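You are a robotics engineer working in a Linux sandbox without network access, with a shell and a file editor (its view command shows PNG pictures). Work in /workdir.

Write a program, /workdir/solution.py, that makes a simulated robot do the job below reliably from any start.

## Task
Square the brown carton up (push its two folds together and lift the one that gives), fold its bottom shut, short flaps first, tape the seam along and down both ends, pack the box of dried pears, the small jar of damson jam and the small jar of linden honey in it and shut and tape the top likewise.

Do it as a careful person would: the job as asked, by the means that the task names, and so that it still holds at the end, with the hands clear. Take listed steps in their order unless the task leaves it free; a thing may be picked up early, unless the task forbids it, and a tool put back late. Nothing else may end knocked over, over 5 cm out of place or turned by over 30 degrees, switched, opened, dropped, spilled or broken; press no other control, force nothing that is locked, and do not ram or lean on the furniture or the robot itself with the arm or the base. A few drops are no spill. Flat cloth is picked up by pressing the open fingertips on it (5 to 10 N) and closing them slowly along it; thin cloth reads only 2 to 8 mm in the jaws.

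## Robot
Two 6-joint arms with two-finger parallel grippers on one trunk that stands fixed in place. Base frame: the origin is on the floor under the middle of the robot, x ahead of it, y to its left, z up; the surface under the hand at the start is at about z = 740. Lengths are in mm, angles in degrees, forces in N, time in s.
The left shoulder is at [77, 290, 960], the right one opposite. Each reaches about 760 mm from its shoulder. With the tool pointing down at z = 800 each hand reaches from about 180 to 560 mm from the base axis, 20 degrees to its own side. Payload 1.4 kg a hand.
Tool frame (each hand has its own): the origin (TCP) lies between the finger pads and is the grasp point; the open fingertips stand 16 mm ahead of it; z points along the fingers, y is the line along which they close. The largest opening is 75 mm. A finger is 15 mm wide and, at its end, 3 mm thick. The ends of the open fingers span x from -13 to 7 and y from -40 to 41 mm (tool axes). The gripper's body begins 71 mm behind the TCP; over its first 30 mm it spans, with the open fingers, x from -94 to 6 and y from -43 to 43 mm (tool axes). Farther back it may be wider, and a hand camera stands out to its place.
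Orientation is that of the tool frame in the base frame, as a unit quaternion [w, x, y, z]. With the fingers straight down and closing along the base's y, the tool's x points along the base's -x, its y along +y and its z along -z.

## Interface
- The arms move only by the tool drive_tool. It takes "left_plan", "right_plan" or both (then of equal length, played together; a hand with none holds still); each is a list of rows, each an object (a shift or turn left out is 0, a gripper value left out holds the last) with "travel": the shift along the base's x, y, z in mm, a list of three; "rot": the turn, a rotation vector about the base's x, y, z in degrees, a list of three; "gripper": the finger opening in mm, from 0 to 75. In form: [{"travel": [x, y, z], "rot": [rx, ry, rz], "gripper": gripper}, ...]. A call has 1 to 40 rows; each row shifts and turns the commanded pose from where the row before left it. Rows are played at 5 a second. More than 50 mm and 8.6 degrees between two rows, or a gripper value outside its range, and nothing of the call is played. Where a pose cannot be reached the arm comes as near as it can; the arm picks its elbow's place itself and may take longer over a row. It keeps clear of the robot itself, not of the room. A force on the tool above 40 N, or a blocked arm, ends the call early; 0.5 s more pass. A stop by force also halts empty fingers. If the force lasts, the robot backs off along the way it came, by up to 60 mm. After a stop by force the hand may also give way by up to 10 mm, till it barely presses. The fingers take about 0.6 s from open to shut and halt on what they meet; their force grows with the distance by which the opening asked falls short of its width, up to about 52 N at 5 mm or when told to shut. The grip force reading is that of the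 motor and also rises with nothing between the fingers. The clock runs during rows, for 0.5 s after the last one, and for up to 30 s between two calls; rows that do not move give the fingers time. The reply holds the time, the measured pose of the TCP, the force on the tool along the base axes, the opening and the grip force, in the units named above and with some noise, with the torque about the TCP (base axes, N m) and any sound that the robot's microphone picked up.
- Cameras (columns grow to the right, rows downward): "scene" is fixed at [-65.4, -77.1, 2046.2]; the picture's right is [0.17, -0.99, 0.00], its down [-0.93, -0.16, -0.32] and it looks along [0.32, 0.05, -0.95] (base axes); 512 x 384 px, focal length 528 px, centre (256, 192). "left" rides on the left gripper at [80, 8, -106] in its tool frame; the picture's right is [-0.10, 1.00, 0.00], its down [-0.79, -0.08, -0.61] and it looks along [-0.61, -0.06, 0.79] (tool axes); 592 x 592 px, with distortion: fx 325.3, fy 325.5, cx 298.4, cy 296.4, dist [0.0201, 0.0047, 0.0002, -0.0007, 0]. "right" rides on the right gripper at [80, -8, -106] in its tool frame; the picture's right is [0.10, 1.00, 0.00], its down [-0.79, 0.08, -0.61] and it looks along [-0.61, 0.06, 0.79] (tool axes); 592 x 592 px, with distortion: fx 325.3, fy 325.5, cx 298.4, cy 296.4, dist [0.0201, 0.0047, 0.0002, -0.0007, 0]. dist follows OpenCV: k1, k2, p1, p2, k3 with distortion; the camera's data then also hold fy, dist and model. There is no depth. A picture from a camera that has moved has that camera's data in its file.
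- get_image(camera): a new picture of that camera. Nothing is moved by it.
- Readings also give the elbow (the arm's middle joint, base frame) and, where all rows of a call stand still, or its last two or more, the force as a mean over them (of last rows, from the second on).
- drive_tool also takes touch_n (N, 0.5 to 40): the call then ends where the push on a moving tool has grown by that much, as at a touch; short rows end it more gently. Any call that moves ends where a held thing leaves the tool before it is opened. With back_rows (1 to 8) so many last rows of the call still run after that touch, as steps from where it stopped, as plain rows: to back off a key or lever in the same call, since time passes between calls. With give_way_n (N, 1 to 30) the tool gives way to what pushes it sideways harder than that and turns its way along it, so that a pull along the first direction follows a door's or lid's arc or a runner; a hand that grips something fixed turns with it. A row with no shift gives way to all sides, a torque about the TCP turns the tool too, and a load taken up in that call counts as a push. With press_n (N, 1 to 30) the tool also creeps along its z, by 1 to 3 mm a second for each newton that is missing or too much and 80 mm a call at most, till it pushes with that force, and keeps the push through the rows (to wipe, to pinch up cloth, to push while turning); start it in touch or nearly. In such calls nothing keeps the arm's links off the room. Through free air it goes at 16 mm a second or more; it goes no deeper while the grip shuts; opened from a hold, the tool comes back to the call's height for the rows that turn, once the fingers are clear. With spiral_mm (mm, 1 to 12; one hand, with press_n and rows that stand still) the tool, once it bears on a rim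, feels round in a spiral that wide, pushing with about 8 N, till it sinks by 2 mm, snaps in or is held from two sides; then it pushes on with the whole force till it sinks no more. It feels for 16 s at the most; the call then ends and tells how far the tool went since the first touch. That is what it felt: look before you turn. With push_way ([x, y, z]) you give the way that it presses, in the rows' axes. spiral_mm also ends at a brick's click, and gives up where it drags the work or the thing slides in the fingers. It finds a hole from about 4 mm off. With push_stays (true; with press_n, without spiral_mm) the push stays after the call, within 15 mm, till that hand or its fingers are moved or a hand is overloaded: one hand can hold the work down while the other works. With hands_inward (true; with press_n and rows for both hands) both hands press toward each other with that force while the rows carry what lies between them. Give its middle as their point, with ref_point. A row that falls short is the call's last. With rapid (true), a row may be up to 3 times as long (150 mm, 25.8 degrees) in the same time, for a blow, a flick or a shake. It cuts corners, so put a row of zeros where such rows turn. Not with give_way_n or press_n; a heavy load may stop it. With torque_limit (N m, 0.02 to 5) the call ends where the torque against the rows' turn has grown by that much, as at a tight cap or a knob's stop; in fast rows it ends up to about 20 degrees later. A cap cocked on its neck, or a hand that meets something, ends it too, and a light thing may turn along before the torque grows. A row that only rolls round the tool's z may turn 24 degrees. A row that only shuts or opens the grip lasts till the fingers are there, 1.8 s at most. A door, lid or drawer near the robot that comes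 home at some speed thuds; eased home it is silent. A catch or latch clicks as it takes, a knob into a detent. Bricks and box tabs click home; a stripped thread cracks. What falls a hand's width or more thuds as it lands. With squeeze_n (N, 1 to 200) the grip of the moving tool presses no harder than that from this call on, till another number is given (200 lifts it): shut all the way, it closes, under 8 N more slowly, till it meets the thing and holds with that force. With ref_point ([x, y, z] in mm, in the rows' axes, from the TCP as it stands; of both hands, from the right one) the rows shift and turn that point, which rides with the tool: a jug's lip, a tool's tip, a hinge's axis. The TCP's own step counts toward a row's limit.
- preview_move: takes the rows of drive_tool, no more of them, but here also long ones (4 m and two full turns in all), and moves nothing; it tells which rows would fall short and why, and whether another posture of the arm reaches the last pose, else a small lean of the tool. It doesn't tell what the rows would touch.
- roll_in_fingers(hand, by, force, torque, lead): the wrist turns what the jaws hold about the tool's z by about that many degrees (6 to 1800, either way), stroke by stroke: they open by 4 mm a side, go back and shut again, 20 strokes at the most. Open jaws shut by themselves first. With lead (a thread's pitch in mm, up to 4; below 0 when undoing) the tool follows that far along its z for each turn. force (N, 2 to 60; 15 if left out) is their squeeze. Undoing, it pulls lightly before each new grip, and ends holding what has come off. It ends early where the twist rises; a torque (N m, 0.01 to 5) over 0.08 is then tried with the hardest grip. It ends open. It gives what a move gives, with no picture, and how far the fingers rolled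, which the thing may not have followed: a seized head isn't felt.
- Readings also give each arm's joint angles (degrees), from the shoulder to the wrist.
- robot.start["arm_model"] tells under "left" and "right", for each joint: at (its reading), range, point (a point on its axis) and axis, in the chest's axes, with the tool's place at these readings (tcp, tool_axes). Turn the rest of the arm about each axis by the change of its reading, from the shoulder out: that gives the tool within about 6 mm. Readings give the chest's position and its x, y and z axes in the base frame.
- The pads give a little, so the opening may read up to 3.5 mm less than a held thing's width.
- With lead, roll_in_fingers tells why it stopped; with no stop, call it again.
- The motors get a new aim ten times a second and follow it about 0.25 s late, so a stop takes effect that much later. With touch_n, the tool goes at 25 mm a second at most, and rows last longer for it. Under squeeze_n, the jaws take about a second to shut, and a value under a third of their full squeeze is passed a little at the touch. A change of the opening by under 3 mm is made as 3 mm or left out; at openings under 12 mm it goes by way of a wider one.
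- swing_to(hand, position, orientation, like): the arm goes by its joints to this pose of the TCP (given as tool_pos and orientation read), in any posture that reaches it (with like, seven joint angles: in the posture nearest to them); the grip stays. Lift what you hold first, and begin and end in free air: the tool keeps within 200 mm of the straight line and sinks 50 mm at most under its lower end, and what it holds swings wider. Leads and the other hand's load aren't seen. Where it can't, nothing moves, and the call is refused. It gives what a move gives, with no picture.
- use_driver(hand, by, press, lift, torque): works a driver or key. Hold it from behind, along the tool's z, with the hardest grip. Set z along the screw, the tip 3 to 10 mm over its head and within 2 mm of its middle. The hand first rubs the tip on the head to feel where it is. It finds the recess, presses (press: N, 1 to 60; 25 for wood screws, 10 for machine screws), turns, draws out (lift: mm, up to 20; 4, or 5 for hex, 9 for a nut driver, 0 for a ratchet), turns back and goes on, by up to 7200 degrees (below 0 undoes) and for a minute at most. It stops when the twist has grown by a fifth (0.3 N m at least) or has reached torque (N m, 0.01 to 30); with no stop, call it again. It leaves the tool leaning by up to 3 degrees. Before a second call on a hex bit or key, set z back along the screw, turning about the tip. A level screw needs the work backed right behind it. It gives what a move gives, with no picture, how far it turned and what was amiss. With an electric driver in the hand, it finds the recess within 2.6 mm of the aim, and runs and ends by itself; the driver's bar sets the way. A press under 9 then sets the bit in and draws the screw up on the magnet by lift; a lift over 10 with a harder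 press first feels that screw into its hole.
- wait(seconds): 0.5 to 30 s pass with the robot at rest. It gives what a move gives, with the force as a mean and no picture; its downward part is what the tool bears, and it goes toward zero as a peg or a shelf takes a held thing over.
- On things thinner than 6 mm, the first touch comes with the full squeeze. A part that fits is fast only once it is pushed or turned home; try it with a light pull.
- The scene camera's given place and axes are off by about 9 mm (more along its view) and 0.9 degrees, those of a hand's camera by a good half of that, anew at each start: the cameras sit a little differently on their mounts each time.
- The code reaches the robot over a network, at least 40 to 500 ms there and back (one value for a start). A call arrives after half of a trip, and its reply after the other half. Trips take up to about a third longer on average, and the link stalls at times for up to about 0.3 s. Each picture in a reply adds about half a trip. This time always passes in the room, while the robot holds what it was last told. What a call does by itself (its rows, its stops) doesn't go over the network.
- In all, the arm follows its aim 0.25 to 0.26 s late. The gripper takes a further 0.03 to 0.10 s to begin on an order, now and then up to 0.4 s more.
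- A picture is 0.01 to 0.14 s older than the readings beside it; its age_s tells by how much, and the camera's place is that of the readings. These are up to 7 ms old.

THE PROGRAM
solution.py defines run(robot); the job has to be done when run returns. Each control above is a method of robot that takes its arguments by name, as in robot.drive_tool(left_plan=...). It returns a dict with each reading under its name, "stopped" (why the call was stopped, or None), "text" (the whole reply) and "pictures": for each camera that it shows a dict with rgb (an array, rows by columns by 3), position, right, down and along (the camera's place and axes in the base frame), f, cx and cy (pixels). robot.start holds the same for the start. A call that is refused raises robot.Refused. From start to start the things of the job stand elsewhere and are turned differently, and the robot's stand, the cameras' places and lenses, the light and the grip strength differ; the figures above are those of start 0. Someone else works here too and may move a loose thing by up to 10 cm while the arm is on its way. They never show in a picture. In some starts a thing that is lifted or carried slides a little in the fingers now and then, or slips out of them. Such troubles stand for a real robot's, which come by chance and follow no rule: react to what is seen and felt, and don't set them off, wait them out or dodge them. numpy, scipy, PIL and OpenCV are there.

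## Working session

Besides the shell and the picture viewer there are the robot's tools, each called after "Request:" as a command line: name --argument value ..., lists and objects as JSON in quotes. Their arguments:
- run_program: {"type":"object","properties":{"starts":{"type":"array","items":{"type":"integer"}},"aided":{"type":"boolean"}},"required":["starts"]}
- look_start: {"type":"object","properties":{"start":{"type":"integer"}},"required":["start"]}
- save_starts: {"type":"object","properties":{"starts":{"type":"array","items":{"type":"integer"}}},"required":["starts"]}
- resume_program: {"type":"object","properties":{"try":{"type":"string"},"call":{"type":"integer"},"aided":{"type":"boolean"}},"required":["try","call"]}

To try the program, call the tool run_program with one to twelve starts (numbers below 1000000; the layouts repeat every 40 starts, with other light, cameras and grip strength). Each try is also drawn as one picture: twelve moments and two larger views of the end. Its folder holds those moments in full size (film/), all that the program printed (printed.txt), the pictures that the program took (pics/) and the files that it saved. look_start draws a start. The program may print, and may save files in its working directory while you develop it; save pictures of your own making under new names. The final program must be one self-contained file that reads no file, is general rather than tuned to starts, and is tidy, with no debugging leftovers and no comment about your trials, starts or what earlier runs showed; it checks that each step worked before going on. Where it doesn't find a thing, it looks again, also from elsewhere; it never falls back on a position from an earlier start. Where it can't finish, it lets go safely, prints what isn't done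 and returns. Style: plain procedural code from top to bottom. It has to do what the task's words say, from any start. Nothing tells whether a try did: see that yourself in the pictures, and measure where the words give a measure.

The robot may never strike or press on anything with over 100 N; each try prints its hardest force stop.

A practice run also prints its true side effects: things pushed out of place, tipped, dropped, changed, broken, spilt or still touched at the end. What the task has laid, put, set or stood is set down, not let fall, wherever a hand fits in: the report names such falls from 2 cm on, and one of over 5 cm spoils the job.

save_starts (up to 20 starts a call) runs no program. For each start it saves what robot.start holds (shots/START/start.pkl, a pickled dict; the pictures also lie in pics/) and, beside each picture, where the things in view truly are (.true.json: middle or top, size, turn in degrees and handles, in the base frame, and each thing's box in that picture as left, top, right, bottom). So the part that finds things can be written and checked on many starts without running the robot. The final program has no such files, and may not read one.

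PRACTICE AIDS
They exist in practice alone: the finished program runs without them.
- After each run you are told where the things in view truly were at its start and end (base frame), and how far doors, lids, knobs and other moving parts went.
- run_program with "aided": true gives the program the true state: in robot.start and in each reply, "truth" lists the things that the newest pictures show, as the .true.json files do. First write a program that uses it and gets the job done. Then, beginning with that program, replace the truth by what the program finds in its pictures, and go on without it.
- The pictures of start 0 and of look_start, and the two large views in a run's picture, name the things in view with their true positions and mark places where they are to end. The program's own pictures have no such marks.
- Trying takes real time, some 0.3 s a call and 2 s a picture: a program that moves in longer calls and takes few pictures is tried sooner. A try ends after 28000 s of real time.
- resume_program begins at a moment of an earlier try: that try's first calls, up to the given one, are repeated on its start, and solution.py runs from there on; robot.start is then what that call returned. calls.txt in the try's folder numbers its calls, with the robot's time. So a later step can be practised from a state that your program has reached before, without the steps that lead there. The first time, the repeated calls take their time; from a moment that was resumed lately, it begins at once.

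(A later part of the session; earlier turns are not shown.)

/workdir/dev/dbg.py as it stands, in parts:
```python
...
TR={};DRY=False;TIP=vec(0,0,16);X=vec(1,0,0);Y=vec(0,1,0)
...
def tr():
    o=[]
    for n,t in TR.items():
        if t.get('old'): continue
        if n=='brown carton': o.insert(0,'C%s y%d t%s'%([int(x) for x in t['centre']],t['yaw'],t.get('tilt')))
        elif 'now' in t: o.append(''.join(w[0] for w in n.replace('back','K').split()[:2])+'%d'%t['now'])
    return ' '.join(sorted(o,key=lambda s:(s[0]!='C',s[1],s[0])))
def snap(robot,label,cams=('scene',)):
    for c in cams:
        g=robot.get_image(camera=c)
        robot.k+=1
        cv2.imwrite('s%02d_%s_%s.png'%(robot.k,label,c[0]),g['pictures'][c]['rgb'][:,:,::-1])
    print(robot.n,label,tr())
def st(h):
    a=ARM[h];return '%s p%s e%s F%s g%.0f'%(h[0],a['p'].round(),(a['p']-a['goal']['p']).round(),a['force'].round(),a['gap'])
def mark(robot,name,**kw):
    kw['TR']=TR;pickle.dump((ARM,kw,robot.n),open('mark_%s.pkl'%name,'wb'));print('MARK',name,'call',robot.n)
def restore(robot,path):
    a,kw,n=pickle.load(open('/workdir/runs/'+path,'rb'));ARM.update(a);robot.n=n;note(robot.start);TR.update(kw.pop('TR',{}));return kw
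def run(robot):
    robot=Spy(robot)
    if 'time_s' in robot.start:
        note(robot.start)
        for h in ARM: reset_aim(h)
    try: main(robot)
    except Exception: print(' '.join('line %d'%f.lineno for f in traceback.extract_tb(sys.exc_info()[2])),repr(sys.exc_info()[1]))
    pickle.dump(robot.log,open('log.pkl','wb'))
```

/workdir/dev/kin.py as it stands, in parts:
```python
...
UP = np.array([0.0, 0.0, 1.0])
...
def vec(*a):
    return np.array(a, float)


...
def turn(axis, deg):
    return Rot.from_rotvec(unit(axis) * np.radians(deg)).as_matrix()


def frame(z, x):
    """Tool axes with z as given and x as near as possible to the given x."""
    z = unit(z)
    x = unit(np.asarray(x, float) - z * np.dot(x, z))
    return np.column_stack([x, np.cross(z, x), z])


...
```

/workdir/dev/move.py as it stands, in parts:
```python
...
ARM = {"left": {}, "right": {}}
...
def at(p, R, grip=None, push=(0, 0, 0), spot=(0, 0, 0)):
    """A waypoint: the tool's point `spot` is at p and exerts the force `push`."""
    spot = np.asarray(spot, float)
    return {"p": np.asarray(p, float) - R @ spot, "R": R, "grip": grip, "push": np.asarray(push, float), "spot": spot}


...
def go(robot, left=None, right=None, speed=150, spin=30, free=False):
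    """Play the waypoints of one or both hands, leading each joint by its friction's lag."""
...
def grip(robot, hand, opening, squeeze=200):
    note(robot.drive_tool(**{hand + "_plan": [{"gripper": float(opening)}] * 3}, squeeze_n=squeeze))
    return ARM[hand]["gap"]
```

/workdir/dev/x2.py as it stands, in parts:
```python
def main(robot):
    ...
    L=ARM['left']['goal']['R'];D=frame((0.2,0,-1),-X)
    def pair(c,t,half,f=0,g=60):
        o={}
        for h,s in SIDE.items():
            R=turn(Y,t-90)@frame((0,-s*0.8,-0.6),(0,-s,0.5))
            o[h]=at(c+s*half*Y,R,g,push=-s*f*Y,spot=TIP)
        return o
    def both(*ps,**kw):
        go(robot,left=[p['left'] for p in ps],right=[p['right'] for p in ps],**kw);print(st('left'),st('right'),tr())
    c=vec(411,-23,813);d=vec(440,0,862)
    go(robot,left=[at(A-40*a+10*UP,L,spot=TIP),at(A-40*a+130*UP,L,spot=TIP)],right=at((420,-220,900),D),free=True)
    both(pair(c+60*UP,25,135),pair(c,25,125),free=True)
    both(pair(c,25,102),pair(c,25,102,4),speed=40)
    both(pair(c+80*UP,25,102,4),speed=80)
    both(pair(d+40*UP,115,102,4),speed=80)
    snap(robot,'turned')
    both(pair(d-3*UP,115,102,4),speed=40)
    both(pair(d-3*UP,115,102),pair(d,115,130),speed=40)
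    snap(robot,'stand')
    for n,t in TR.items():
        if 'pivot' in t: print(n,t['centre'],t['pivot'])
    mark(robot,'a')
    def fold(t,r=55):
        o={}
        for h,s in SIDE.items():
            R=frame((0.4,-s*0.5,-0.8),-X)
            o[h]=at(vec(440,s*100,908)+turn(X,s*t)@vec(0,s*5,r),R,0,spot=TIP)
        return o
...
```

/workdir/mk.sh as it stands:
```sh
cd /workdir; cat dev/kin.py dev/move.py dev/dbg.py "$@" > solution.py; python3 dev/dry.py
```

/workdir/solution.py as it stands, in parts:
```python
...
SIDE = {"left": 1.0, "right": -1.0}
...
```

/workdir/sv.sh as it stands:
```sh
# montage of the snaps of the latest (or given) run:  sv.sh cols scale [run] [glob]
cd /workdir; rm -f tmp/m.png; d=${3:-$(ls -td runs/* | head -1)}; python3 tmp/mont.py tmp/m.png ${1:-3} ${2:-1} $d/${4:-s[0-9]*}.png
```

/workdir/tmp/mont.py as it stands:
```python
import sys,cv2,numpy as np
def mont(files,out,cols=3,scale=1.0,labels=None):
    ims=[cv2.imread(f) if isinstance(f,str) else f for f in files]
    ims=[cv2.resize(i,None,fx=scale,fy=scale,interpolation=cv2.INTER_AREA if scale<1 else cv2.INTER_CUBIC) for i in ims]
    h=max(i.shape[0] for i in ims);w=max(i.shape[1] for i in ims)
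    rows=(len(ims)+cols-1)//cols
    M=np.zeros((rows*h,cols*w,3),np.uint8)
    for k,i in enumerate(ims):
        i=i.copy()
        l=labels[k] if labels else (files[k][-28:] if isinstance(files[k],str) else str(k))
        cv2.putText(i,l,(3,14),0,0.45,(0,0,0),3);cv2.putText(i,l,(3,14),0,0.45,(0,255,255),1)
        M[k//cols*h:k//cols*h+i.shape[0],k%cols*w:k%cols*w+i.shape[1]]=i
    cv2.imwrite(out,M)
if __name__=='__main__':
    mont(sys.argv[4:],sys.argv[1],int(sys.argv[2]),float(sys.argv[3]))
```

View /workdir/tmp/m.png

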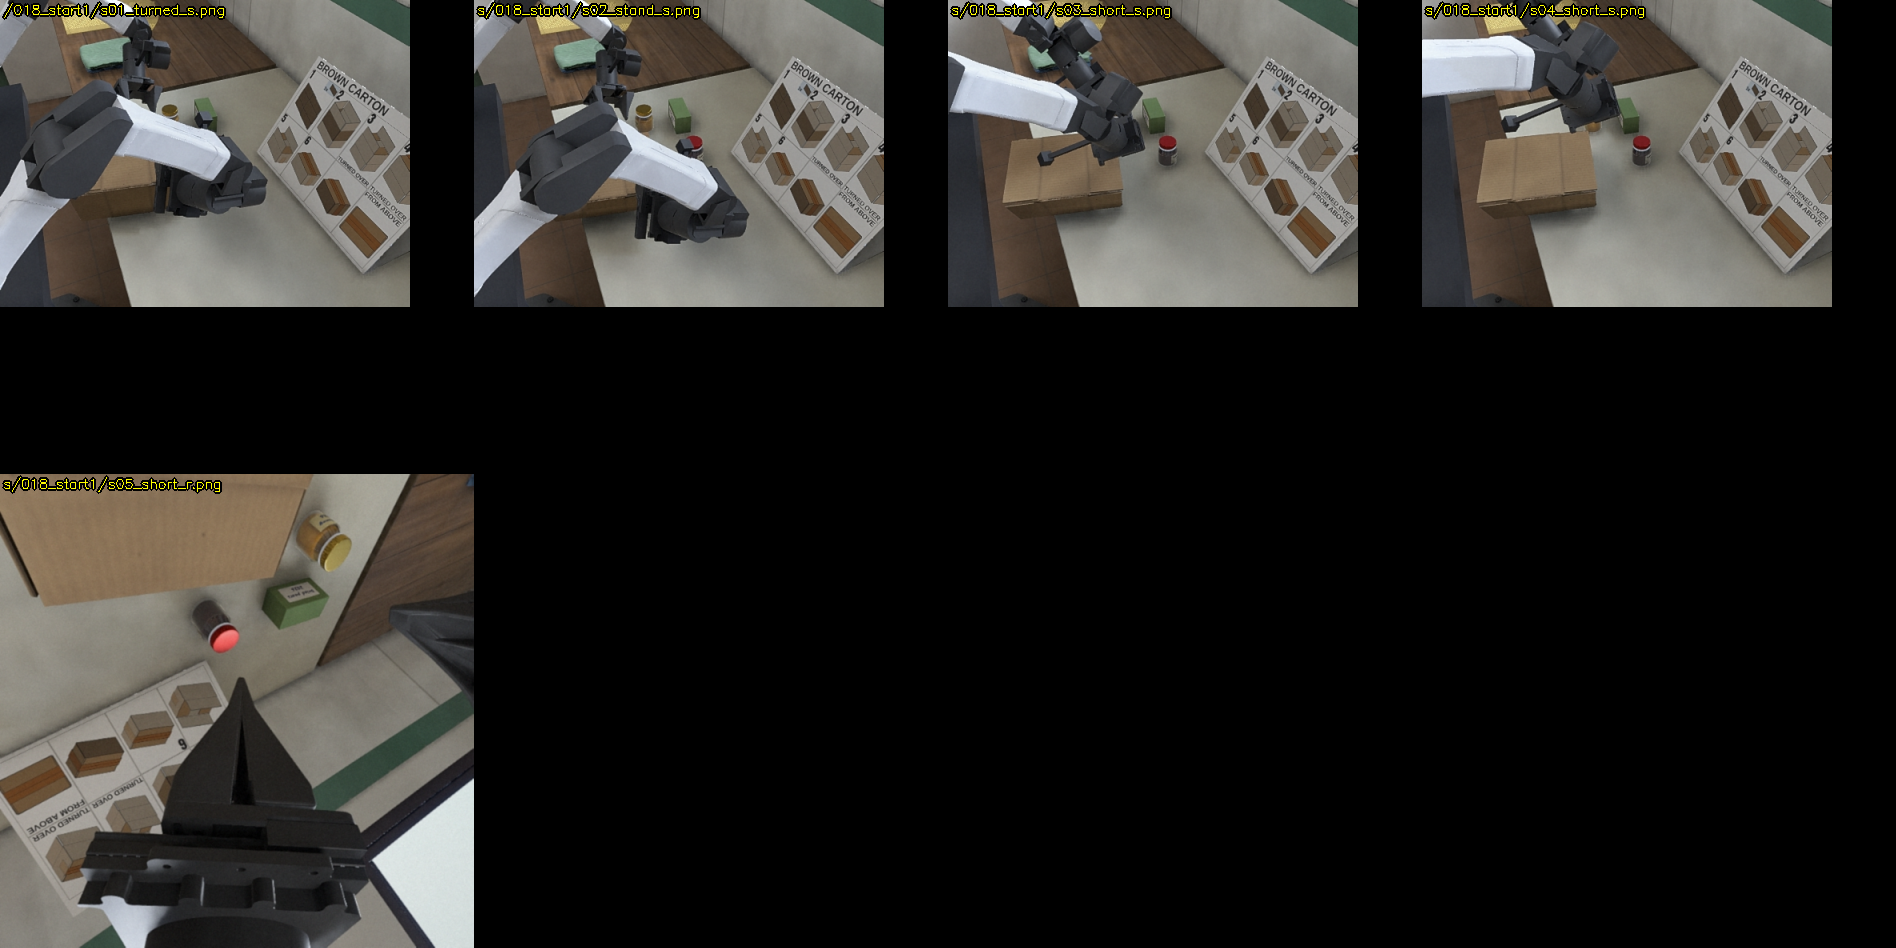

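```bash
cd /workdir && python3 - <<'E'
s=open('dev/x2.py').read()
s=s.replace("f=0,g=60","f=0,g=0").replace(",102,4)",",102,7)").replace("c=vec(411,-23,813)","c=vec(411,-23,811)")
s=s.replace("    both(pair(d+40*UP,115,102,7),speed=80)\n","    for t in (55,85,115): both(pair(d+40*UP,t,102,7),speed=80)\n")
s=s.replace("    snap(robot,'stand')\n","    snap(robot,'stand');assert DRY or TR['brown carton']['tilt']>80\n")
open('dev/x2.py','w').write(s)
s=open('dev/dbg.py').read()
s=s.replace("def run(robot):\n","import builtins\nOUT=[]\ndef print(*a):\n    t=' '.join(str(x) for x in a)\n    if DRY: builtins.print(t)\n    else: open('out.txt','a').write(t+'\\n')\ndef run(robot):\n")
open('dev/dbg.py','w').write(s)
E
cat > o.sh <<'E'
cd /workdir; cat $(ls -td runs/* | head -1)/out.txt
E
chmod +x o.sh; ./mk.sh dev/x2.py
```

```text
dry left [ -1.   8.  81. -86.  29.  11.] [ 24.  54. 150.  73.  73.  97.] t=38
dry right [ -7.   9.  81. -81.  31.  11.] [ 24.  52. 150.  73.  97.  97.] t=38
```

Request:
resume_program --try "014_start1" --call 93 --aided true

```text
start 1: the program ran to its end; ended at 190 s after 11 calls; force stops 0; side effects: parcel back is still touched; picture: runs/019_start1/film.png
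truly, at the start (base frame, mm): brown carton middle [446.0, -31.0, 742.0], turned -75.0 degrees; box of dried pears middle [648.0, 197.0, 770.0], turned -98.0 degrees; brown carton inside top [403.0, -43.0, 813.0], turned -75.0 degrees; small jar of damson jam middle [620.0, 29.0, 776.0], turned 70.0 degrees; small jar of linden honey middle [533.0, 219.0, 776.0], turned -125.0 degrees; brown carton front bottom flap middle [363.0, -54.0, 742.0], turned to 0.0 degrees (shut 90.0, open 0.0); brown carton left bottom flap middle [359.0, -24.0, 748.0], turned to 0.0 degrees (shut 90.0, open 0.0); brown carton back bottom flap middle [399.0, -189.0, 751.0], turned to 0.0 degrees (shut 90.0, open 0.0); brown carton left wall middle [438.0, -2.0, 748.0], turned to 2.0 degrees (shut 90.0, open 0.0); brown carton right bottom flap middle [411.0, -217.0, 744.0], turned to -0.0 degrees (shut 90.0, open 0.0); brown carton back wall middle [482.0, -167.0, 751.0], turned to 178.0 degrees (shut 90.0, open 0.0); brown carton right wall middle [490.0, -196.0, 744.0], turned to 2.0 degrees (shut 90.0, open 0.0); brown carton left top flap middle [518.0, 19.0, 748.0], turned to 0.0 degrees (shut 90.0, open 0.0); brown carton front top flap middle [529.0, -9.0, 742.0], turned to 0.0 degrees (shut 90.0, open 0.0); brown carton back top flap middle [566.0, -144.0, 751.0], turned to 0.0 degrees (shut 90.0, open 0.0); brown carton right top flap middle [570.0, -174.0, 744.0], turned to -0.0 degrees (shut 90.0, open 0.0)
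truly, at the end (base frame, mm): brown carton middle [401.0, 21.0, 742.0], turned -73.0 degrees; box of dried pears middle [648.0, 197.0, 770.0], turned -98.0 degrees; small jar of damson jam middle [620.0, 29.0, 776.0], turned 70.0 degrees; small jar of linden honey middle [543.0, 214.0, 776.0], turned -122.0 degrees; brown carton left top flap middle [461.0, 106.0, 803.0], turned to 1.1 degrees (shut 90.0, open 0.0); brown carton right wall middle [442.0, -112.0, 802.0], turned to 57.4 degrees (shut 90.0, open 0.0); brown carton back wall middle [423.0, -51.0, 864.0], turned to 122.6 degrees (shut 90.0, open 0.0); brown carton left wall middle [382.0, 82.0, 804.0], turned to 57.4 degrees (shut 90.0, open 0.0); brown carton right top flap middle [521.0, -88.0, 802.0], turned to 0.0 degrees (shut 90.0, open 0.0); brown carton right bottom flap middle [364.0, -137.0, 802.0], turned to 0.0 degrees (shut 90.0, open 0.0); brown carton back top flap middle [506.0, -25.0, 863.0], turned to 1.3 degrees (shut 90.0, open 0.0); brown carton back bottom flap middle [341.0, -77.0, 863.0], turned to 0.1 degrees (shut 90.0, open 0.0); brown carton left bottom flap middle [303.0, 57.0, 804.0], turned to 0.0 degrees (shut 90.0, open 0.0); brown carton front bottom flap middle [318.0, -5.0, 742.0], turned to 1.1 degrees (shut 90.0, open 0.0); carton leaflet middle [840.0, -185.0, 873.0], turned -86.0 degrees
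truly, parts that move: brown carton front bottom flap turns from 90 (shut) to 0 (open) degrees: 0 at the start, 0 to 1.1 on the way, 1.1 at the end; brown carton left bottom flap turns from 90 (shut) to 0 (open) degrees: 0 at the start, 0 to 0 on the way, 0 at the end; brown carton back bottom flap turns from 90 (shut) to 0 (open) degrees: 0 at the start, 0 to 0.1 on the way, 0.1 at the end; brown carton left wall turns from 90 (shut) to 0 (open) degrees: 2 at the start, 2 to 88.3 on the way, 57.4 at the end; brown carton right bottom flap turns from 90 (shut) to 0 (open) degrees: -0 at the start, -0 to -0 on the way, 0 at the end; brown carton back wall turns from 90 (shut) to 0 (open) degrees: 178 at the start, 91.7 to 178 on the way, 122.6 at the end; brown carton right wall turns from 90 (shut) to 0 (open) degrees: 2 at the start, 2 to 88.3 on the way, 57.4 at the end; brown carton left top flap turns from 90 (shut) to 0 (open) degrees: 0 at the start, 0 to 1.2 on the way, 1.1 at the end
```

```bash
cd /workdir && ./o.sh
```

```text
l p[396. 113. 805.] e[ -6.  -2. -10.] F[-1.  0.  2.] g0 r p[ 397. -159.  810.] e[-5.  1. -5.] F[-0. -1.  2.] g0 C[411, -23, 742] y-91 t0 Kb0 fb0 lb0 rb0 Kt0 ft0 lt1 rt0 Kw91 lw88 rw88
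l p[405.  93. 816.] e[3. 2. 1.] F[-1.  9.  2.] g0 r p[ 404. -140.  816.] e[ 2. -2.  1.] F[ 0. -8.  2.] g0 C[415, -23, 742] y-91 t0 Kb0 fb0 lb0 rb0 Kt0 ft0 lt1 rt0 Kw91 lw88 rw88
l p[405.  94. 900.] e[2. 2. 5.] F[ 2.  7. -2.] g0 r p[ 410. -140.  905.] e[ 8. -2. 10.] F[ 2. -7. -2.] g0 C[419, -24, 828] y-89 t2 Kb0 fb0 lb0 rb0 Kt0 ft0 lt1 rt0 Kw91 lw88 rw88
l p[431. 101. 922.] e[ -4. -14.  13.] F[-2.  0.  1.] g0 r p[436. -99. 924.] e[ 1. 16. 14.] F[-2.  0.  1.] g0 C[401, 16, 742] y-71 t0 Kb0 fb1 lb0 rb0 Kt0 ft1 lt1 rt0 Kw96 lw83 rw83
l p[438.  99. 920.] e[ -1. -16.   9.] F[-3. -1. -0.] g0 r p[441. -97. 922.] e[ 2. 17. 10.] F[-3.  0.  1.] g0 C[401, 16, 742] y-71 t0 Kb0 fb1 lb0 rb0 Kt0 ft1 lt1 rt0 Kw96 lw83 rw83
l p[446.  99. 916.] e[  2. -16.   5.] F[-5. -0.  0.] g0 r p[445. -95. 916.] e[ 1. 20.  6.] F[-6.  2.  1.] g0 C[401, 16, 742] y-71 t0 Kb0 fb1 lb0 rb0 Kt0 ft1 lt1 rt0 Kw96 lw83 rw83
101 turned C[401, 16, 742] y-71 t0 Kb0 fb1 lb0 rb0 Kt0 ft1 lt1 rt0 Kw96 lw83 rw83
l p[450.  95. 902.] e[  6. -20.  34.] F[ 0. -0.  8.] g0 r p[449. -96. 902.] e[ 5. 19. 34.] F[-1. -3.  7.] g0 C[401, 16, 743] y-71 t2 Kb0 fb1 lb0 rb0 Kt3 ft1 lt1 rt0 Kw100 lw79 rw79
l p[448. 143. 872.] e[4. 0. 2.] F[-5. -2.  1.] g0 r p[ 454. -140.  882.] e[10.  3. 12.] F[-3.  0.  3.] g0 C[401, 20, 742] y-72 t0 Kb0 fb1 lb0 rb0 Kt1 ft1 lt1 rt0 Kw122 lw58 rw58
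104 stand C[401, 21, 742] y-73 t0 Kb0 fb1 lb0 rb0 Kt1 ft1 lt1 rt0 Kw122 lw57 rw57
line 234 line 257 AssertionError()
```

```bash
cd /workdir && tail -12 runs/019_start1/calls.txt | tr '\n' ';'; python3 - <<'E'
import sys;sys.path.insert(0,'tmp')
from util import *
f=sorted(glob.glob('runs/019_start1/film/*'));print(cv2.imread(f[0]).shape)
mont([cv2.imread(x)[:,:420] for x in f[2:10]],'tmp/m.png',4,0.8,[x[-11:] for x in f[2:10]])
E
```

```text
93 166.3 s get_image;94 168.7 s drive_tool;95 173.5 s drive_tool;96 175.8 s drive_tool;97 177.8 s drive_tool;98 179.8 s drive_tool;99 181.8 s drive_tool;100 183.8 s drive_tool;101 184.3 s get_image;102 186.7 s drive_tool;103 189.2 s drive_tool;104 189.6 s get_image;(400, 640, 3)
```

View /workdir/tmp/m.png

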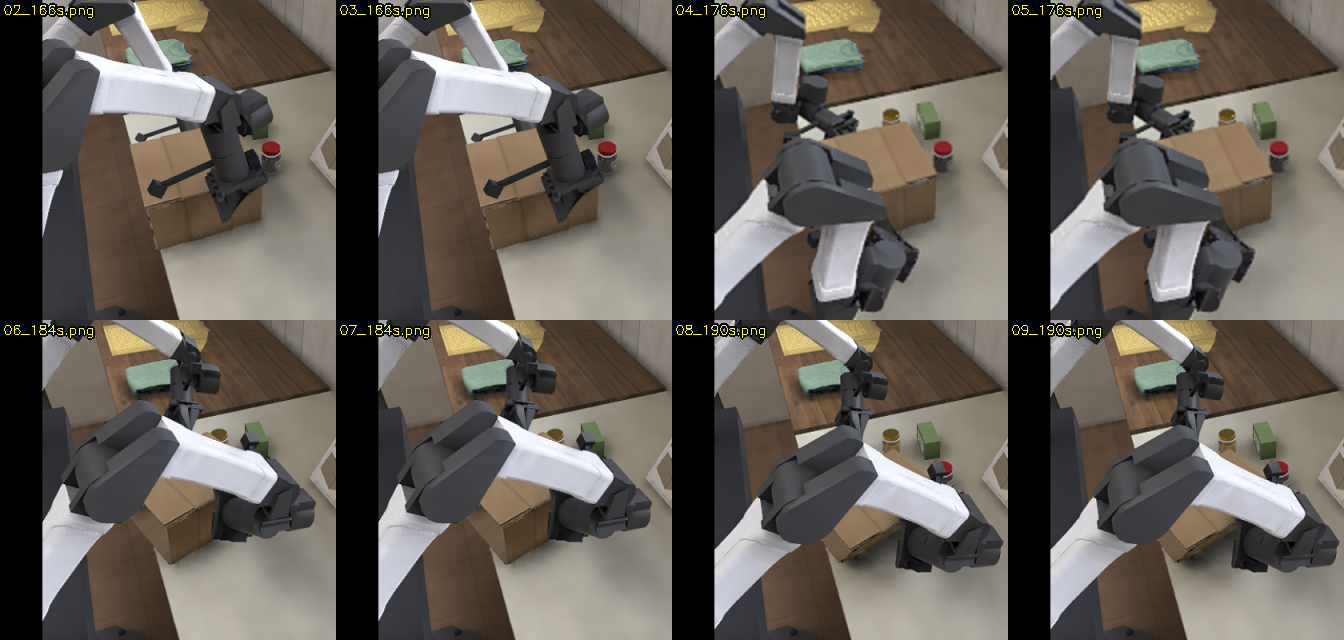

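```bash
cd /workdir && python3 - <<'E'
s=open('dev/x2.py').read()
s=s.replace("    for t in (55,85,115): both(pair(d+40*UP,t,102,7),speed=80)\n","    for t in (25,33,41,55,70,85,100,115):\n        both(pair(d+30*UP,t,102,7),speed=30,spin=8);assert DRY or TR['brown carton']['centre'][2]>750\n")
open('dev/x2.py','w').write(s)
E
./mk.sh dev/x2.py
```

```text
dry left [ -1.   8.  81. -86.  29.  11.] [ 24.  54. 150.  72.  73.  97.] t=51
dry right [ -7.   9.  81. -81.  31.  11.] [ 24.  52. 150.  72.  97.  97.] t=51
```

Request:
resume_program --try "014_start1" --call 93 --aided true

```text
start 1: the program ran to its end; ended at 182 s after 6 calls; force stops 0; side effects: none; picture: runs/020_start1/film.png
truly, at the start (base frame, mm): brown carton middle [446.0, -31.0, 742.0], turned -75.0 degrees; box of dried pears middle [648.0, 197.0, 770.0], turned -98.0 degrees; brown carton inside top [403.0, -43.0, 813.0], turned -75.0 degrees; small jar of damson jam middle [620.0, 29.0, 776.0], turned 70.0 degrees; small jar of linden honey middle [533.0, 219.0, 776.0], turned -125.0 degrees; brown carton front bottom flap middle [363.0, -54.0, 742.0], turned to 0.0 degrees (shut 90.0, open 0.0); brown carton left bottom flap middle [359.0, -24.0, 748.0], turned to 0.0 degrees (shut 90.0, open 0.0); brown carton back bottom flap middle [399.0, -189.0, 751.0], turned to 0.0 degrees (shut 90.0, open 0.0); brown carton left wall middle [438.0, -2.0, 748.0], turned to 2.0 degrees (shut 90.0, open 0.0); brown carton right bottom flap middle [411.0, -217.0, 744.0], turned to -0.0 degrees (shut 90.0, open 0.0); brown carton back wall middle [482.0, -167.0, 751.0], turned to 178.0 degrees (shut 90.0, open 0.0); brown carton right wall middle [490.0, -196.0, 744.0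], turned to 2.0 degrees (shut 90.0, open 0.0); brown carton left top flap middle [518.0, 19.0, 748.0], turned to 0.0 degrees (shut 90.0, open 0.0); brown carton front top flap middle [529.0, -9.0, 742.0], turned to 0.0 degrees (shut 90.0, open 0.0); brown carton back top flap middle [566.0, -144.0, 751.0], turned to 0.0 degrees (shut 90.0, open 0.0); brown carton right top flap middle [570.0, -174.0, 744.0], turned to -0.0 degrees (shut 90.0, open 0.0)
truly, at the end (base frame, mm): brown carton middle [418.0, 41.0, 742.0], turned -84.0 degrees; box of dried pears middle [648.0, 197.0, 770.0], turned -98.0 degrees; brown carton inside top [374.0, 36.0, 813.0], turned -84.0 degrees; small jar of damson jam middle [620.0, 29.0, 776.0], turned 70.0 degrees; small jar of linden honey middle [543.0, 214.0, 776.0], turned -122.0 degrees; brown carton back wall middle [421.0, 15.0, 883.0], turned to 100.8 degrees (shut 90.0, open 0.0); brown carton left wall middle [410.0, 129.0, 813.0], turned to 79.2 degrees (shut 90.0, open 0.0); brown carton right wall middle [429.0, -74.0, 812.0], turned to 79.2 degrees (shut 90.0, open 0.0); brown carton back top flap middle [507.0, 23.0, 883.0], turned to -0.3 degrees (shut 90.0, open 0.0); brown carton left top flap middle [492.0, 136.0, 813.0], turned to 1.2 degrees (shut 90.0, open 0.0); brown carton right bottom flap middle [347.0, -82.0, 812.0], turned to 0.0 degrees (shut 90.0, open 0.0); brown carton back bottom flap middle [335.0, 6.0, 883.0], turned to 0.1 degrees (shut 90.0, open 0.0); brown carton left bottom flap middle [328.0, 121.0, 813.0], turned to 0.0 degrees (shut 90.0, open 0.0); brown carton right top flap middle [512.0, -66.0, 812.0], turned to 0.0 degrees (shut 90.0, open 0.0); brown carton front top flap middle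 [504.0, 49.0, 742.0], turned to 1.0 degrees (shut 90.0, open 0.0); brown carton front bottom flap middle [332.0, 32.0, 742.0], turned to 0.9 degrees (shut 90.0, open 0.0)
truly, parts that move: brown carton front bottom flap turns from 90 (shut) to 0 (open) degrees: 0 at the start, 0 to 1 on the way, 0.9 at the end; brown carton left bottom flap turns from 90 (shut) to 0 (open) degrees: 0 at the start, 0 to 0 on the way, 0 at the end; brown carton back bottom flap turns from 90 (shut) to 0 (open) degrees: 0 at the start, 0 to 0.1 on the way, 0.1 at the end; brown carton left wall turns from 90 (shut) to 0 (open) degrees: 2 at the start, 2 to 88.3 on the way, 79.2 at the end; brown carton right bottom flap turns from 90 (shut) to 0 (open) degrees: -0 at the start, -0 to -0 on the way, 0 at the end; brown carton back wall turns from 90 (shut) to 0 (open) degrees: 178 at the start, 91.7 to 178 on the way, 100.8 at the end; brown carton right wall turns from 90 (shut) to 0 (open) degrees: 2 at the start, 2 to 88.3 on the way, 79.2 at the end; brown carton left top flap turns from 90 (shut) to 0 (open) degrees: 0 at the start, 0 to 1.2 on the way, 1.2 at the end
```

```bash
cd /workdir && ./o.sh | tail -n +3
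```

```text
l p[405.  94. 900.] e[2. 2. 5.] F[ 2.  7. -2.] g0 r p[ 410. -140.  905.] e[ 8. -2. 10.] F[ 2. -7. -2.] g0 C[419, -24, 828] y-89 t2 Kb0 fb0 lb0 rb0 Kt0 ft0 lt1 rt0 Kw91 lw88 rw88
l p[434. 117. 894.] e[ 3.  2. -2.] F[-2.  8.  1.] g0 r p[ 436. -116.  901.] e[ 5. -1.  5.] F[-2. -8.  2.] g0 C[444, -2, 823] y-90 t2 Kb0 fb0 lb0 rb0 Kt0 ft0 lt1 rt0 Kw91 lw88 rw88
l p[424. 103. 905.] e[ -7. -12.   7.] F[-0.  0. -3.] g0 r p[425. -98. 905.] e[-7. 17.  8.] F[-0. -0. -2.] g0 C[418, 40, 742] y-84 t0 Kb0 fb1 lb0 rb0 Kt0 ft1 lt1 rt0 Kw100 lw79 rw79
line 234 line 254 AssertionError()
```

```bash
cd /workdir; cat > dev/x2.py <<'E'
def main(robot):
    k=restore(robot,'014_start1/mark_a.pkl');A=k['A'];a=k['a']
    L=ARM['left']['goal']['R'];D=frame((0.2,0,-1),-X)
    P=lambda t:turn(Y,t)@frame(X,-Y)
    def mv(*w,**kw):
        go(robot,right=list(w),**kw);print(st('right'),tr())
    go(robot,left=[at(A-40*a+10*UP,L,spot=TIP),at(A-40*a+130*UP,L,spot=TIP),at((380,250,950),D)],right=[at((400,-200,960),D),at((280,-23,930),P(50),60,spot=TIP)],free=True)
    mv(at((285,-23,895),P(50),spot=TIP),at((315,-23,880),P(50),spot=TIP),speed=60)
    snap(robot,'pre',('scene','right'))
    mv(at((318,-23,890),P(50),30,spot=TIP),at((322,-23,900),P(50),0,spot=TIP),speed=10)
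    grip(robot,'right',0,30);print(st('right'),tr())
    snap(robot,'grip')
    mv(at((370,-23,940),P(70),spot=TIP),speed=60)
    mv(at((440,-23,960),P(90),spot=TIP),speed=60)
    mv(at((460,-23,945),P(95),spot=TIP),speed=60)
    snap(robot,'up')
    grip(robot,'right',40)
    mv(at((440,-23,1000),P(80),spot=TIP),speed=60)
    snap(robot,'stand')
    for n,t in TR.items():
        if 'pivot' in t: print(n,t['centre'],t['pivot'])
    mark(robot,'a')
E
./mk.sh dev/x2.py
```

```text
line 234 line 250 line 242 line 146 Trouble('the right hand cannot reach [418. -23. 970.] (joints [ 43.  51.  33.  92.  94. -47.])')
dry left [ 4.  9. 98.  6. 32.  7.] [  9.  51. 107.  60.  92.  17.] t=14
dry right [ 16.   9.  79.  28.  93. -41.] [ 73.  27. 114.  64. 129.  15.] t=14
```

```bash
cd /workdir && sed -i 's/(370,-23,940)/(370,-60,940)/; s/(440,-23,960)/(410,-120,960)/; s/(460,-23,945),P(95)/(420,-120,945),P(92)/; s/(440,-23,1000),P(80)/(410,-120,1000),P(80)/' dev/x2.py; ./mk.sh dev/x2.py
```

```text
dry left [ 4.  9. 98.  6. 32.  7.] [  9.  51. 107.  60.  92.  17.] t=21
dry right [ 16.   9.  57.  28.  88. -60.] [ 73.  38. 114.  86. 129.  15.] t=21
```

Request:
resume_program --try "014_start1" --call 93 --aided true

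```text
start 1: the program ran to its end; ended at 194 s after 14 calls; force stops 0; side effects: none; picture: runs/021_start1/film.png
truly, at the start (base frame, mm): brown carton middle [446.0, -31.0, 742.0], turned -75.0 degrees; box of dried pears middle [648.0, 197.0, 770.0], turned -98.0 degrees; brown carton inside top [403.0, -43.0, 813.0], turned -75.0 degrees; small jar of damson jam middle [620.0, 29.0, 776.0], turned 70.0 degrees; small jar of linden honey middle [533.0, 219.0, 776.0], turned -125.0 degrees; brown carton front bottom flap middle [363.0, -54.0, 742.0], turned to 0.0 degrees (shut 90.0, open 0.0); brown carton left bottom flap middle [359.0, -24.0, 748.0], turned to 0.0 degrees (shut 90.0, open 0.0); brown carton back bottom flap middle [399.0, -189.0, 751.0], turned to 0.0 degrees (shut 90.0, open 0.0); brown carton left wall middle [438.0, -2.0, 748.0], turned to 2.0 degrees (shut 90.0, open 0.0); brown carton right bottom flap middle [411.0, -217.0, 744.0], turned to -0.0 degrees (shut 90.0, open 0.0); brown carton back wall middle [482.0, -167.0, 751.0], turned to 178.0 degrees (shut 90.0, open 0.0); brown carton right wall middle [490.0, -196.0, 744.0], turned to 2.0 degrees (shut 90.0, open 0.0); brown carton left top flap middle [518.0, 19.0, 748.0], turned to 0.0 degrees (shut 90.0, open 0.0); brown carton front top flap middle [529.0, -9.0, 742.0], turned to 0.0 degrees (shut 90.0, open 0.0); brown carton back top flap middle [566.0, -144.0, 751.0], turned to 0.0 degrees (shut 90.0, open 0.0); brown carton right top flap middle [570.0, -174.0, 744.0], turned to -0.0 degrees (shut 90.0, open 0.0)
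truly, at the end (base frame, mm): brown carton middle [456.0, -61.0, 742.0], turned -83.0 degrees; box of dried pears middle [648.0, 197.0, 770.0], turned -98.0 degrees; brown carton inside top [412.0, -67.0, 813.0], turned -83.0 degrees; small jar of damson jam middle [620.0, 29.0, 776.0], turned 70.0 degrees; small jar of linden honey middle [543.0, 214.0, 776.0], turned -122.0 degrees; brown carton back bottom flap middle [382.0, -160.0, 862.0], turned to -12.6 degrees (shut 90.0, open 0.0); brown carton back wall middle [467.0, -149.0, 854.0], turned to 129.1 degrees (shut 90.0, open 0.0); brown carton back top flap middle [553.0, -138.0, 854.0], turned to -0.3 degrees (shut 90.0, open 0.0); brown carton right bottom flap middle [392.0, -216.0, 797.0], turned to -0.1 degrees (shut 90.0, open 0.0); brown carton right wall middle [474.0, -206.0, 797.0], turned to 50.9 degrees (shut 90.0, open 0.0); brown carton left bottom flap middle [367.0, -15.0, 799.0], turned to 0.1 degrees (shut 90.0, open 0.0); brown carton left wall middle [449.0, -5.0, 799.0], turned to 50.9 degrees (shut 90.0, open 0.0); brown carton right top flap middle [556.0, -195.0, 797.0], turned to 0.7 degrees (shut 90.0, open 0.0); brown carton left top flap middle [531.0, 6.0, 799.0], turned to 0.4 degrees (shut 90.0, open 0.0); brown carton front bottom flap middle [370.0, -72.0, 742.0], turned to 0.8 degrees (shut 90.0, open 0.0)
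truly, parts that move: brown carton front bottom flap turns from 90 (shut) to 0 (open) degrees: 0 at the start, 0 to 0.9 on the way, 0.8 at the end; brown carton left bottom flap turns from 90 (shut) to 0 (open) degrees: 0 at the start, 0 to 0.1 on the way, 0.1 at the end; brown carton back bottom flap turns from 90 (shut) to 0 (open) degrees: 0 at the start, -29.2 to 0 on the way, -12.6 at the end; brown carton left wall turns from 90 (shut) to 0 (open) degrees: 2 at the start, 2 to 88.3 on the way, 50.9 at the end; brown carton right bottom flap turns from 90 (shut) to 0 (open) degrees: -0 at the start, -0.1 to -0 on the way, -0.1 at the end; brown carton back wall turns from 90 (shut) to 0 (open) degrees: 178 at the start, 91.7 to 178 on the way, 129.1 at the end; brown carton right wall turns from 90 (shut) to 0 (open) degrees: 2 at the start, 2 to 88.3 on the way, 50.9 at the end; brown carton left top flap turns from 90 (shut) to 0 (open) degrees: 0 at the start, -4.5 to 1.2 on the way, 0.4 at the end
```

```bash
cd /workdir && ./o.sh; ./sv.sh 5 0.6
```

```text
r p[307. -21. 898.] e[2. 2. 5.] F[-1.  1.  2.] g60 C[410, -23, 742] y-90 t0 Kb0 fb0 lb0 rb0 Kt0 ft0 lt1 rt0 Kw91 lw88 rw88
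97 pre C[410, -23, 742] y-90 t0 Kb0 fb0 lb0 rb0 Kt0 ft0 lt1 rt0 Kw91 lw88 rw88
r p[322. -20. 930.] e[10.  2. 18.] F[-1. -1.  0.] g5 C[428, -22, 744] y-98 t2 Kb-26 fb0 lb0 rb0 Kt0 ft2 lt1 rt0 Kw98 lw81 rw81
r p[322. -20. 930.] e[10.  2. 18.] F[-0.  0. -1.] g5 C[428, -22, 744] y-98 t2 Kb-26 fb0 lb0 rb0 Kt0 ft2 lt1 rt0 Kw98 lw81 rw81
100 grip C[428, -22, 744] y-98 t2 Kb-26 fb0 lb0 rb0 Kt0 ft2 lt1 rt0 Kw98 lw81 rw81
r p[380. -57. 975.] e[15.  3. 20.] F[-4. -3.  1.] g5 C[436, -20, 774] y-98 t19 Kb-27 fb0 lb0 rb0 Kt0 ft6 lt0 rt0 Kw112 lw67 rw67
r p[ 431. -116.  987.] e[21.  4. 11.] F[-4. -3. -0.] g5 C[453, -22, 809] y-98 t37 Kb-28 fb0 lb0 rb0 Kt0 ft7 lt-3 rt0 Kw139 lw40 rw40
r p[ 434. -119.  971.] e[13.  1. 10.] F[-4. -2. -1.] g5 C[463, -1, 819] y-97 t43 Kb-29 fb0 lb0 rb0 Kt0 ft6 lt-4 rt0 Kw157 lw22 rw22
104 up C[463, -1, 819] y-97 t43 Kb-29 fb0 lb0 rb0 Kt0 lt-4 rt0 Kw157 lw22 rw22
r p[ 411. -120. 1020.] e[4. 0. 5.] F[4. 2. 3.] g40 C[456, -61, 742] y-83 t0 Kb-12 fb0 lb0 rb0 Kt0 lt0 rt0 Kw129 lw50 rw50
107 stand C[456, -61, 742] y-83 t0 Kb-12 fb0 lb0 rb0 Kt0 lt0 rt0 Kw129 lw50 rw50
left wall [449.0, -5.0, 799.0] [455.0, -50.0, 852.0]
right wall [474.0, -206.0, 797.0] [469.0, -161.0, 743.0]
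left top flap [531.0, 6.0, 799.0] [495.0, 1.0, 799.0]
left bottom flap [367.0, -15.0, 799.0] [403.0, -10.0, 799.0]
right top flap [556.0, -195.0, 797.0] [521.0, -200.0, 797.0]
right bottom flap [392.0, -216.0, 797.0] [428.0, -212.0, 797.0]
front top flap [529.0, -9.0, 763.0] [500.0, -6.0, 784.0]
front bottom flap [370.0, -72.0, 742.0] [406.0, -68.0, 742.0]
back wall [467.0, -149.0, 854.0] [480.0, -248.0, 852.0]
back top flap [553.0, -138.0, 854.0] [517.0, -143.0, 854.0]
back bottom flap [382.0, -160.0, 862.0] [417.0, -155.0, 854.0]
MARK a call 107
```

View /workdir/tmp/m.png

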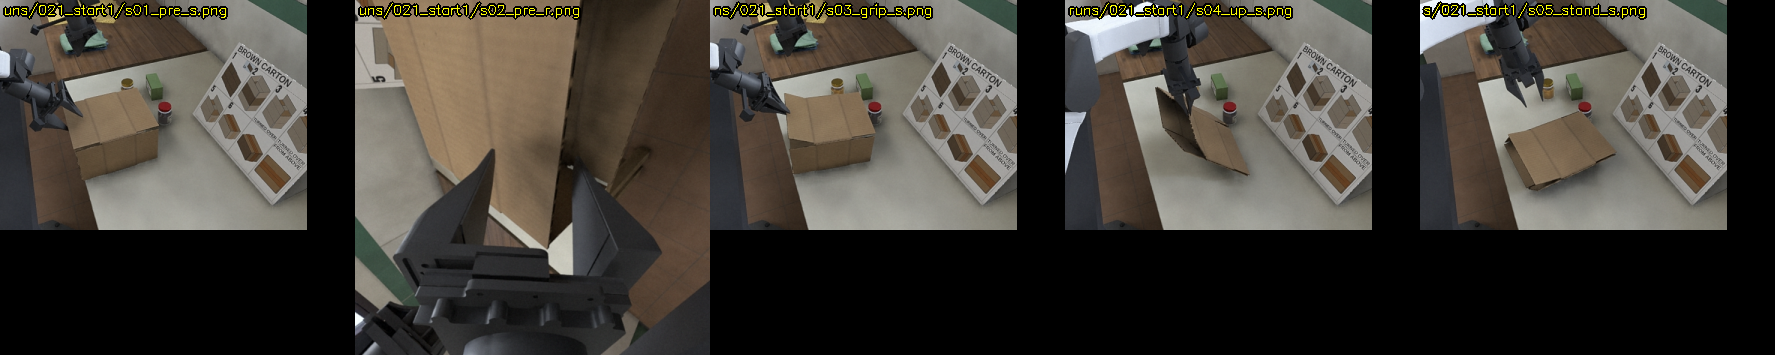

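```bash
cd /workdir && cat > dev/x2.py <<'E'
def main(robot):
    k=restore(robot,'014_start1/mark_a.pkl');A=k['A'];a=k['a']
    L=ARM['left']['goal']['R'];D=frame((0.2,0,-1),-X)
    P=lambda t:turn(Y,t)@frame(X,-Y)
    def mv(*w,**kw):
        go(robot,right=list(w),**kw);print(st('right'),tr())
    go(robot,left=[at(A-40*a+10*UP,L,spot=TIP),at(A-40*a+130*UP,L,spot=TIP),at((380,250,950),D)],right=[at((400,-200,960),D),at((270,-23,925),P(35),70,spot=TIP)],free=True)
    mv(at((280,-23,890),P(35),spot=TIP),at((308,-23,885),P(35),spot=TIP),speed=60)
    grip(robot,'right',0,30);print(st('right'),tr())
    arc=lambda t,x:vec(x,-23,740)+turn(Y,t)@vec(-222,0,146)
    mv(at(arc(15,525),P(35),spot=TIP),at(arc(30,500),P(40),spot=TIP),speed=60)
    mv(at(arc(45,430),P(50),spot=TIP),at(arc(56,390)+5*UP,P(55),spot=TIP),at(arc(56,370)+5*UP,P(55),spot=TIP),speed=60)
    mv(at(arc(56,370)-3*UP,P(55),spot=TIP),at(arc(70,370)-3*UP,P(62),spot=TIP),speed=60)
    mv(at(arc(80,370)-3*UP,P(66),spot=TIP),at(arc(88,370)-3*UP,P(66),14,spot=TIP),speed=60)
    grip(robot,'right',40)
    mv(at((480,-23,1020),P(50),spot=TIP),speed=60)
    snap(robot,'stand');assert DRY or TR['brown carton']['tilt']>80
    for n,t in TR.items():
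        if 'pivot' in t: print(n,t['centre'],t['pivot'])
    mark(robot,'a')
E
./mk.sh dev/x2.py
```

```text
dry left [ 4.  9. 98.  6. 32.  7.] [  9.  51. 107.  60.  92.  17.] t=22
dry right [ 16.   7.  31.  15.  93. -52.] [ 80.  54. 122.  77. 145.  15.] t=22
```

Request:
resume_program --try "014_start1" --call 93 --aided true

```text
start 1: the program ran to its end; ended at 195 s after 10 calls; force stops 0; side effects: none; picture: runs/022_start1/film.png
truly, at the start (base frame, mm): brown carton middle [446.0, -31.0, 742.0], turned -75.0 degrees; box of dried pears middle [648.0, 197.0, 770.0], turned -98.0 degrees; brown carton inside top [403.0, -43.0, 813.0], turned -75.0 degrees; small jar of damson jam middle [620.0, 29.0, 776.0], turned 70.0 degrees; small jar of linden honey middle [533.0, 219.0, 776.0], turned -125.0 degrees; brown carton front bottom flap middle [363.0, -54.0, 742.0], turned to 0.0 degrees (shut 90.0, open 0.0); brown carton left bottom flap middle [359.0, -24.0, 748.0], turned to 0.0 degrees (shut 90.0, open 0.0); brown carton back bottom flap middle [399.0, -189.0, 751.0], turned to 0.0 degrees (shut 90.0, open 0.0); brown carton left wall middle [438.0, -2.0, 748.0], turned to 2.0 degrees (shut 90.0, open 0.0); brown carton right bottom flap middle [411.0, -217.0, 744.0], turned to -0.0 degrees (shut 90.0, open 0.0); brown carton back wall middle [482.0, -167.0, 751.0], turned to 178.0 degrees (shut 90.0, open 0.0); brown carton right wall middle [490.0, -196.0, 744.0], turned to 2.0 degrees (shut 90.0, open 0.0); brown carton left top flap middle [518.0, 19.0, 748.0], turned to 0.0 degrees (shut 90.0, open 0.0); brown carton front top flap middle [529.0, -9.0, 742.0], turned to 0.0 degrees (shut 90.0, open 0.0); brown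 carton back top flap middle [566.0, -144.0, 751.0], turned to 0.0 degrees (shut 90.0, open 0.0); brown carton right top flap middle [570.0, -174.0, 744.0], turned to -0.0 degrees (shut 90.0, open 0.0)
truly, at the end (base frame, mm): brown carton middle [364.0, -8.0, 861.0], turned -94.0 degrees; box of dried pears middle [648.0, 197.0, 770.0], turned -98.0 degrees; brown carton inside top [436.0, -13.0, 906.0], turned -94.0 degrees; small jar of damson jam middle [620.0, 29.0, 776.0], turned 70.0 degrees; small jar of linden honey middle [543.0, 214.0, 776.0], turned -122.0 degrees; brown carton back bottom flap middle [505.0, -30.0, 948.0], turned to 1.5 degrees (shut 90.0, open 0.0); brown carton front bottom flap middle [365.0, -8.0, 948.0], turned to 0.9 degrees (shut 90.0, open 0.0); brown carton right bottom flap middle [428.0, -121.0, 944.0], turned to 0.0 degrees (shut 90.0, open 0.0); brown carton left bottom flap middle [442.0, 82.0, 944.0], turned to 0.0 degrees (shut 90.0, open 0.0); brown carton back wall middle [506.0, -31.0, 861.0], turned to 95.4 degrees (shut 90.0, open 0.0); brown carton right wall middle [429.0, -121.0, 861.0], turned to 84.6 degrees (shut 90.0, open 0.0); brown carton left wall middle [442.0, 82.0, 861.0], turned to 84.6 degrees (shut 90.0, open 0.0); brown carton left top flap middle [442.0, 82.0, 779.0], turned to 1.2 degrees (shut 90.0, open 0.0); brown carton back top flap middle [507.0, -31.0, 775.0], turned to -0.4 degrees (shut 90.0, open 0.0); brown carton right top flap middle [428.0, -121.0, 779.0], turned to 0.0 degrees (shut 90.0, open 0.0); brown carton front top flap middle [366.0, -8.0, 775.0], turned to 1.8 degrees (shut 90.0, open 0.0)
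truly, parts that move: brown carton front bottom flap turns from 90 (shut) to 0 (open) degrees: 0 at the start, 0 to 0.9 on the way, 0.9 at the end; brown carton left bottom flap turns from 90 (shut) to 0 (open) degrees: 0 at the start, 0 to 0 on the way, 0 at the end; brown carton back bottom flap turns from 90 (shut) to 0 (open) degrees: 0 at the start, -11.5 to 6.9 on the way, 1.5 at the end; brown carton left wall turns from 90 (shut) to 0 (open) degrees: 2 at the start, 2 to 88.3 on the way, 84.6 at the end; brown carton right bottom flap turns from 90 (shut) to 0 (open) degrees: -0 at the start, -0 to -0 on the way, 0 at the end; brown carton back wall turns from 90 (shut) to 0 (open) degrees: 178 at the start, 91.7 to 178 on the way, 95.4 at the end; brown carton right wall turns from 90 (shut) to 0 (open) degrees: 2 at the start, 2 to 88.3 on the way, 84.6 at the end; brown carton left top flap turns from 90 (shut) to 0 (open) degrees: 0 at the start, 0 to 1.2 on the way, 1.2 at the end
```

```bash
cd /workdir && ./o.sh
```

```text
r p[296. -24. 896.] e[ 1. -1.  2.] F[-1.  1.  2.] g70 C[410, -23, 742] y-90 t0 Kb0 fb0 lb0 rb0 Kt0 ft0 lt1 rt0 Kw91 lw88 rw88
r p[301. -27. 904.] e[ 7. -4. 10.] F[-1.  0.  4.] g7 C[417, -21, 742] y-94 t0 Kb-11 fb0 lb0 rb0 Kt0 ft0 lt1 rt0 Kw98 lw82 rw82
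r p[374. -23. 992.] e[ 5. -0.  5.] F[-2. -3. -2.] g3 C[401, -5, 799] y-95 t29 Kb-6 fb0 lb0 rb0 Kt0 ft3 lt1 rt0 Kw98 lw81 rw81
r p[ 362.  -21. 1024.] e[4. 2. 0.] F[3. 4. 0.] g3 C[324, 2, 834] y-95 t50 Kb-2 fb0 lb0 rb0 Kt0 ft1 lt1 rt0 Kw99 lw80 rw80
r p[ 427.  -25. 1018.] e[ 4. -2.  8.] F[-4. -4.  0.] g3 C[349, -1, 850] y-95 t66 Kb6 fb0 lb0 rb0 Kt0 ft3 lt1 rt0 Kw97 lw82 rw82
r p[513. -24. 990.] e[11. -1. 12.] F[-4. -4.  0.] g14 C[385, -4, 860] y-95 t84 Kb3 fb0 lb0 rb0 Kt0 ft4 lt1 rt0 Kw95 lw85 rw85
r p[ 471.  -23. 1031.] e[ 1.  0. -2.] F[4. 4. 3.] g40 C[364, -8, 861] y-94 t90 Kb1 fb0 lb0 rb0 Kt0 ft1 lt1 rt0 Kw95 lw84 rw84
103 stand C[364, -8, 861] y-94 t90 Kb1 fb0 lb0 rb0 Kt0 ft1 lt1 rt0 Kw95 lw84 rw84
left wall [442.0, 82.0, 861.0] [511.0, 69.0, 861.0]
right wall [429.0, -121.0, 861.0] [360.0, -108.0, 861.0]
left top flap [442.0, 82.0, 779.0] [442.0, 82.0, 815.0]
left bottom flap [442.0, 82.0, 944.0] [442.0, 82.0, 908.0]
right top flap [428.0, -121.0, 779.0] [428.0, -121.0, 815.0]
right bottom flap [428.0, -121.0, 944.0] [428.0, -121.0, 908.0]
front top flap [366.0, -8.0, 775.0] [364.0, -8.0, 811.0]
front bottom flap [365.0, -8.0, 948.0] [364.0, -8.0, 912.0]
back wall [506.0, -31.0, 861.0] [498.0, -130.0, 861.0]
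back top flap [507.0, -31.0, 775.0] [506.0, -31.0, 811.0]
back bottom flap [505.0, -30.0, 948.0] [506.0, -31.0, 912.0]
MARK a call 103
```

```bash
cd /workdir; cat > dev/x2.py <<'E'
def main(robot):
    k=restore(robot,'022_start1/mark_a.pkl')
    def both(*ps,**kw):
        go(robot,left=[p['left'] for p in ps],right=[p['right'] for p in ps],**kw);print(st('left'),st('right'),tr())
    c=vec(435,-19.5,0);W=turn(UP,-4)
    def fold(t,r=55):
        o={}
        for h,s in SIDE.items():
            R=W@frame((0.4,-s*0.5,-0.8),-X)
            o[h]=at(c+W@(vec(-20,s*100,908)+turn(X,s*t)@vec(0,s*6,r)),R,0,spot=TIP)
        return o
    go(robot,right=at((440,-150,1030),ARM['right']['goal']['R'],0,spot=TIP))
    both(fold(-40,80),fold(-15),free=True)
    both(fold(15),fold(45),speed=40)
    both(fold(70),fold(95),speed=40)
    both(fold(60),fold(30),speed=40)
    both(fold(60),fold(90),fold(105),fold(125),speed=40)
    snap(robot,'short')
    both(fold(90),fold(60),fold(30,80),speed=40)
    snap(robot,'short',('right',))
    mark(robot,'a')
    def lng(t,r=55,y=0):
        o={}
        for h,s in SIDE.items():
            R=W@frame((0.4,-s*0.6,-0.7),-X)
            o[h]=at(c+W@(vec(s*70,s*y,912)+turn(Y,-s*t)@vec(s*10,0,r)),R,0,spot=TIP)
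        return o
    both(fold(0,110),lng(-20,110,60),lng(-25,60),free=True)
    both(lng(15),lng(45),speed=40)
    both(lng(70,50,5),lng(95,45,10),speed=40)
    snap(robot,'long')
    both(lng(60),lng(20,90,40),speed=40)
    snap(robot,'long',('scene','right'))
    mark(robot,'b')
E
./mk.sh dev/x2.py
```

```text
dry left [ 9.  8. 43. 15. 59.  9.] [ 28.  46. 111.  59.  90.  41.] t=30
dry right [  5. -20.  74.   8.  65. -62.] [ 45.  23. 126.  52. 117.  54.] t=30
```

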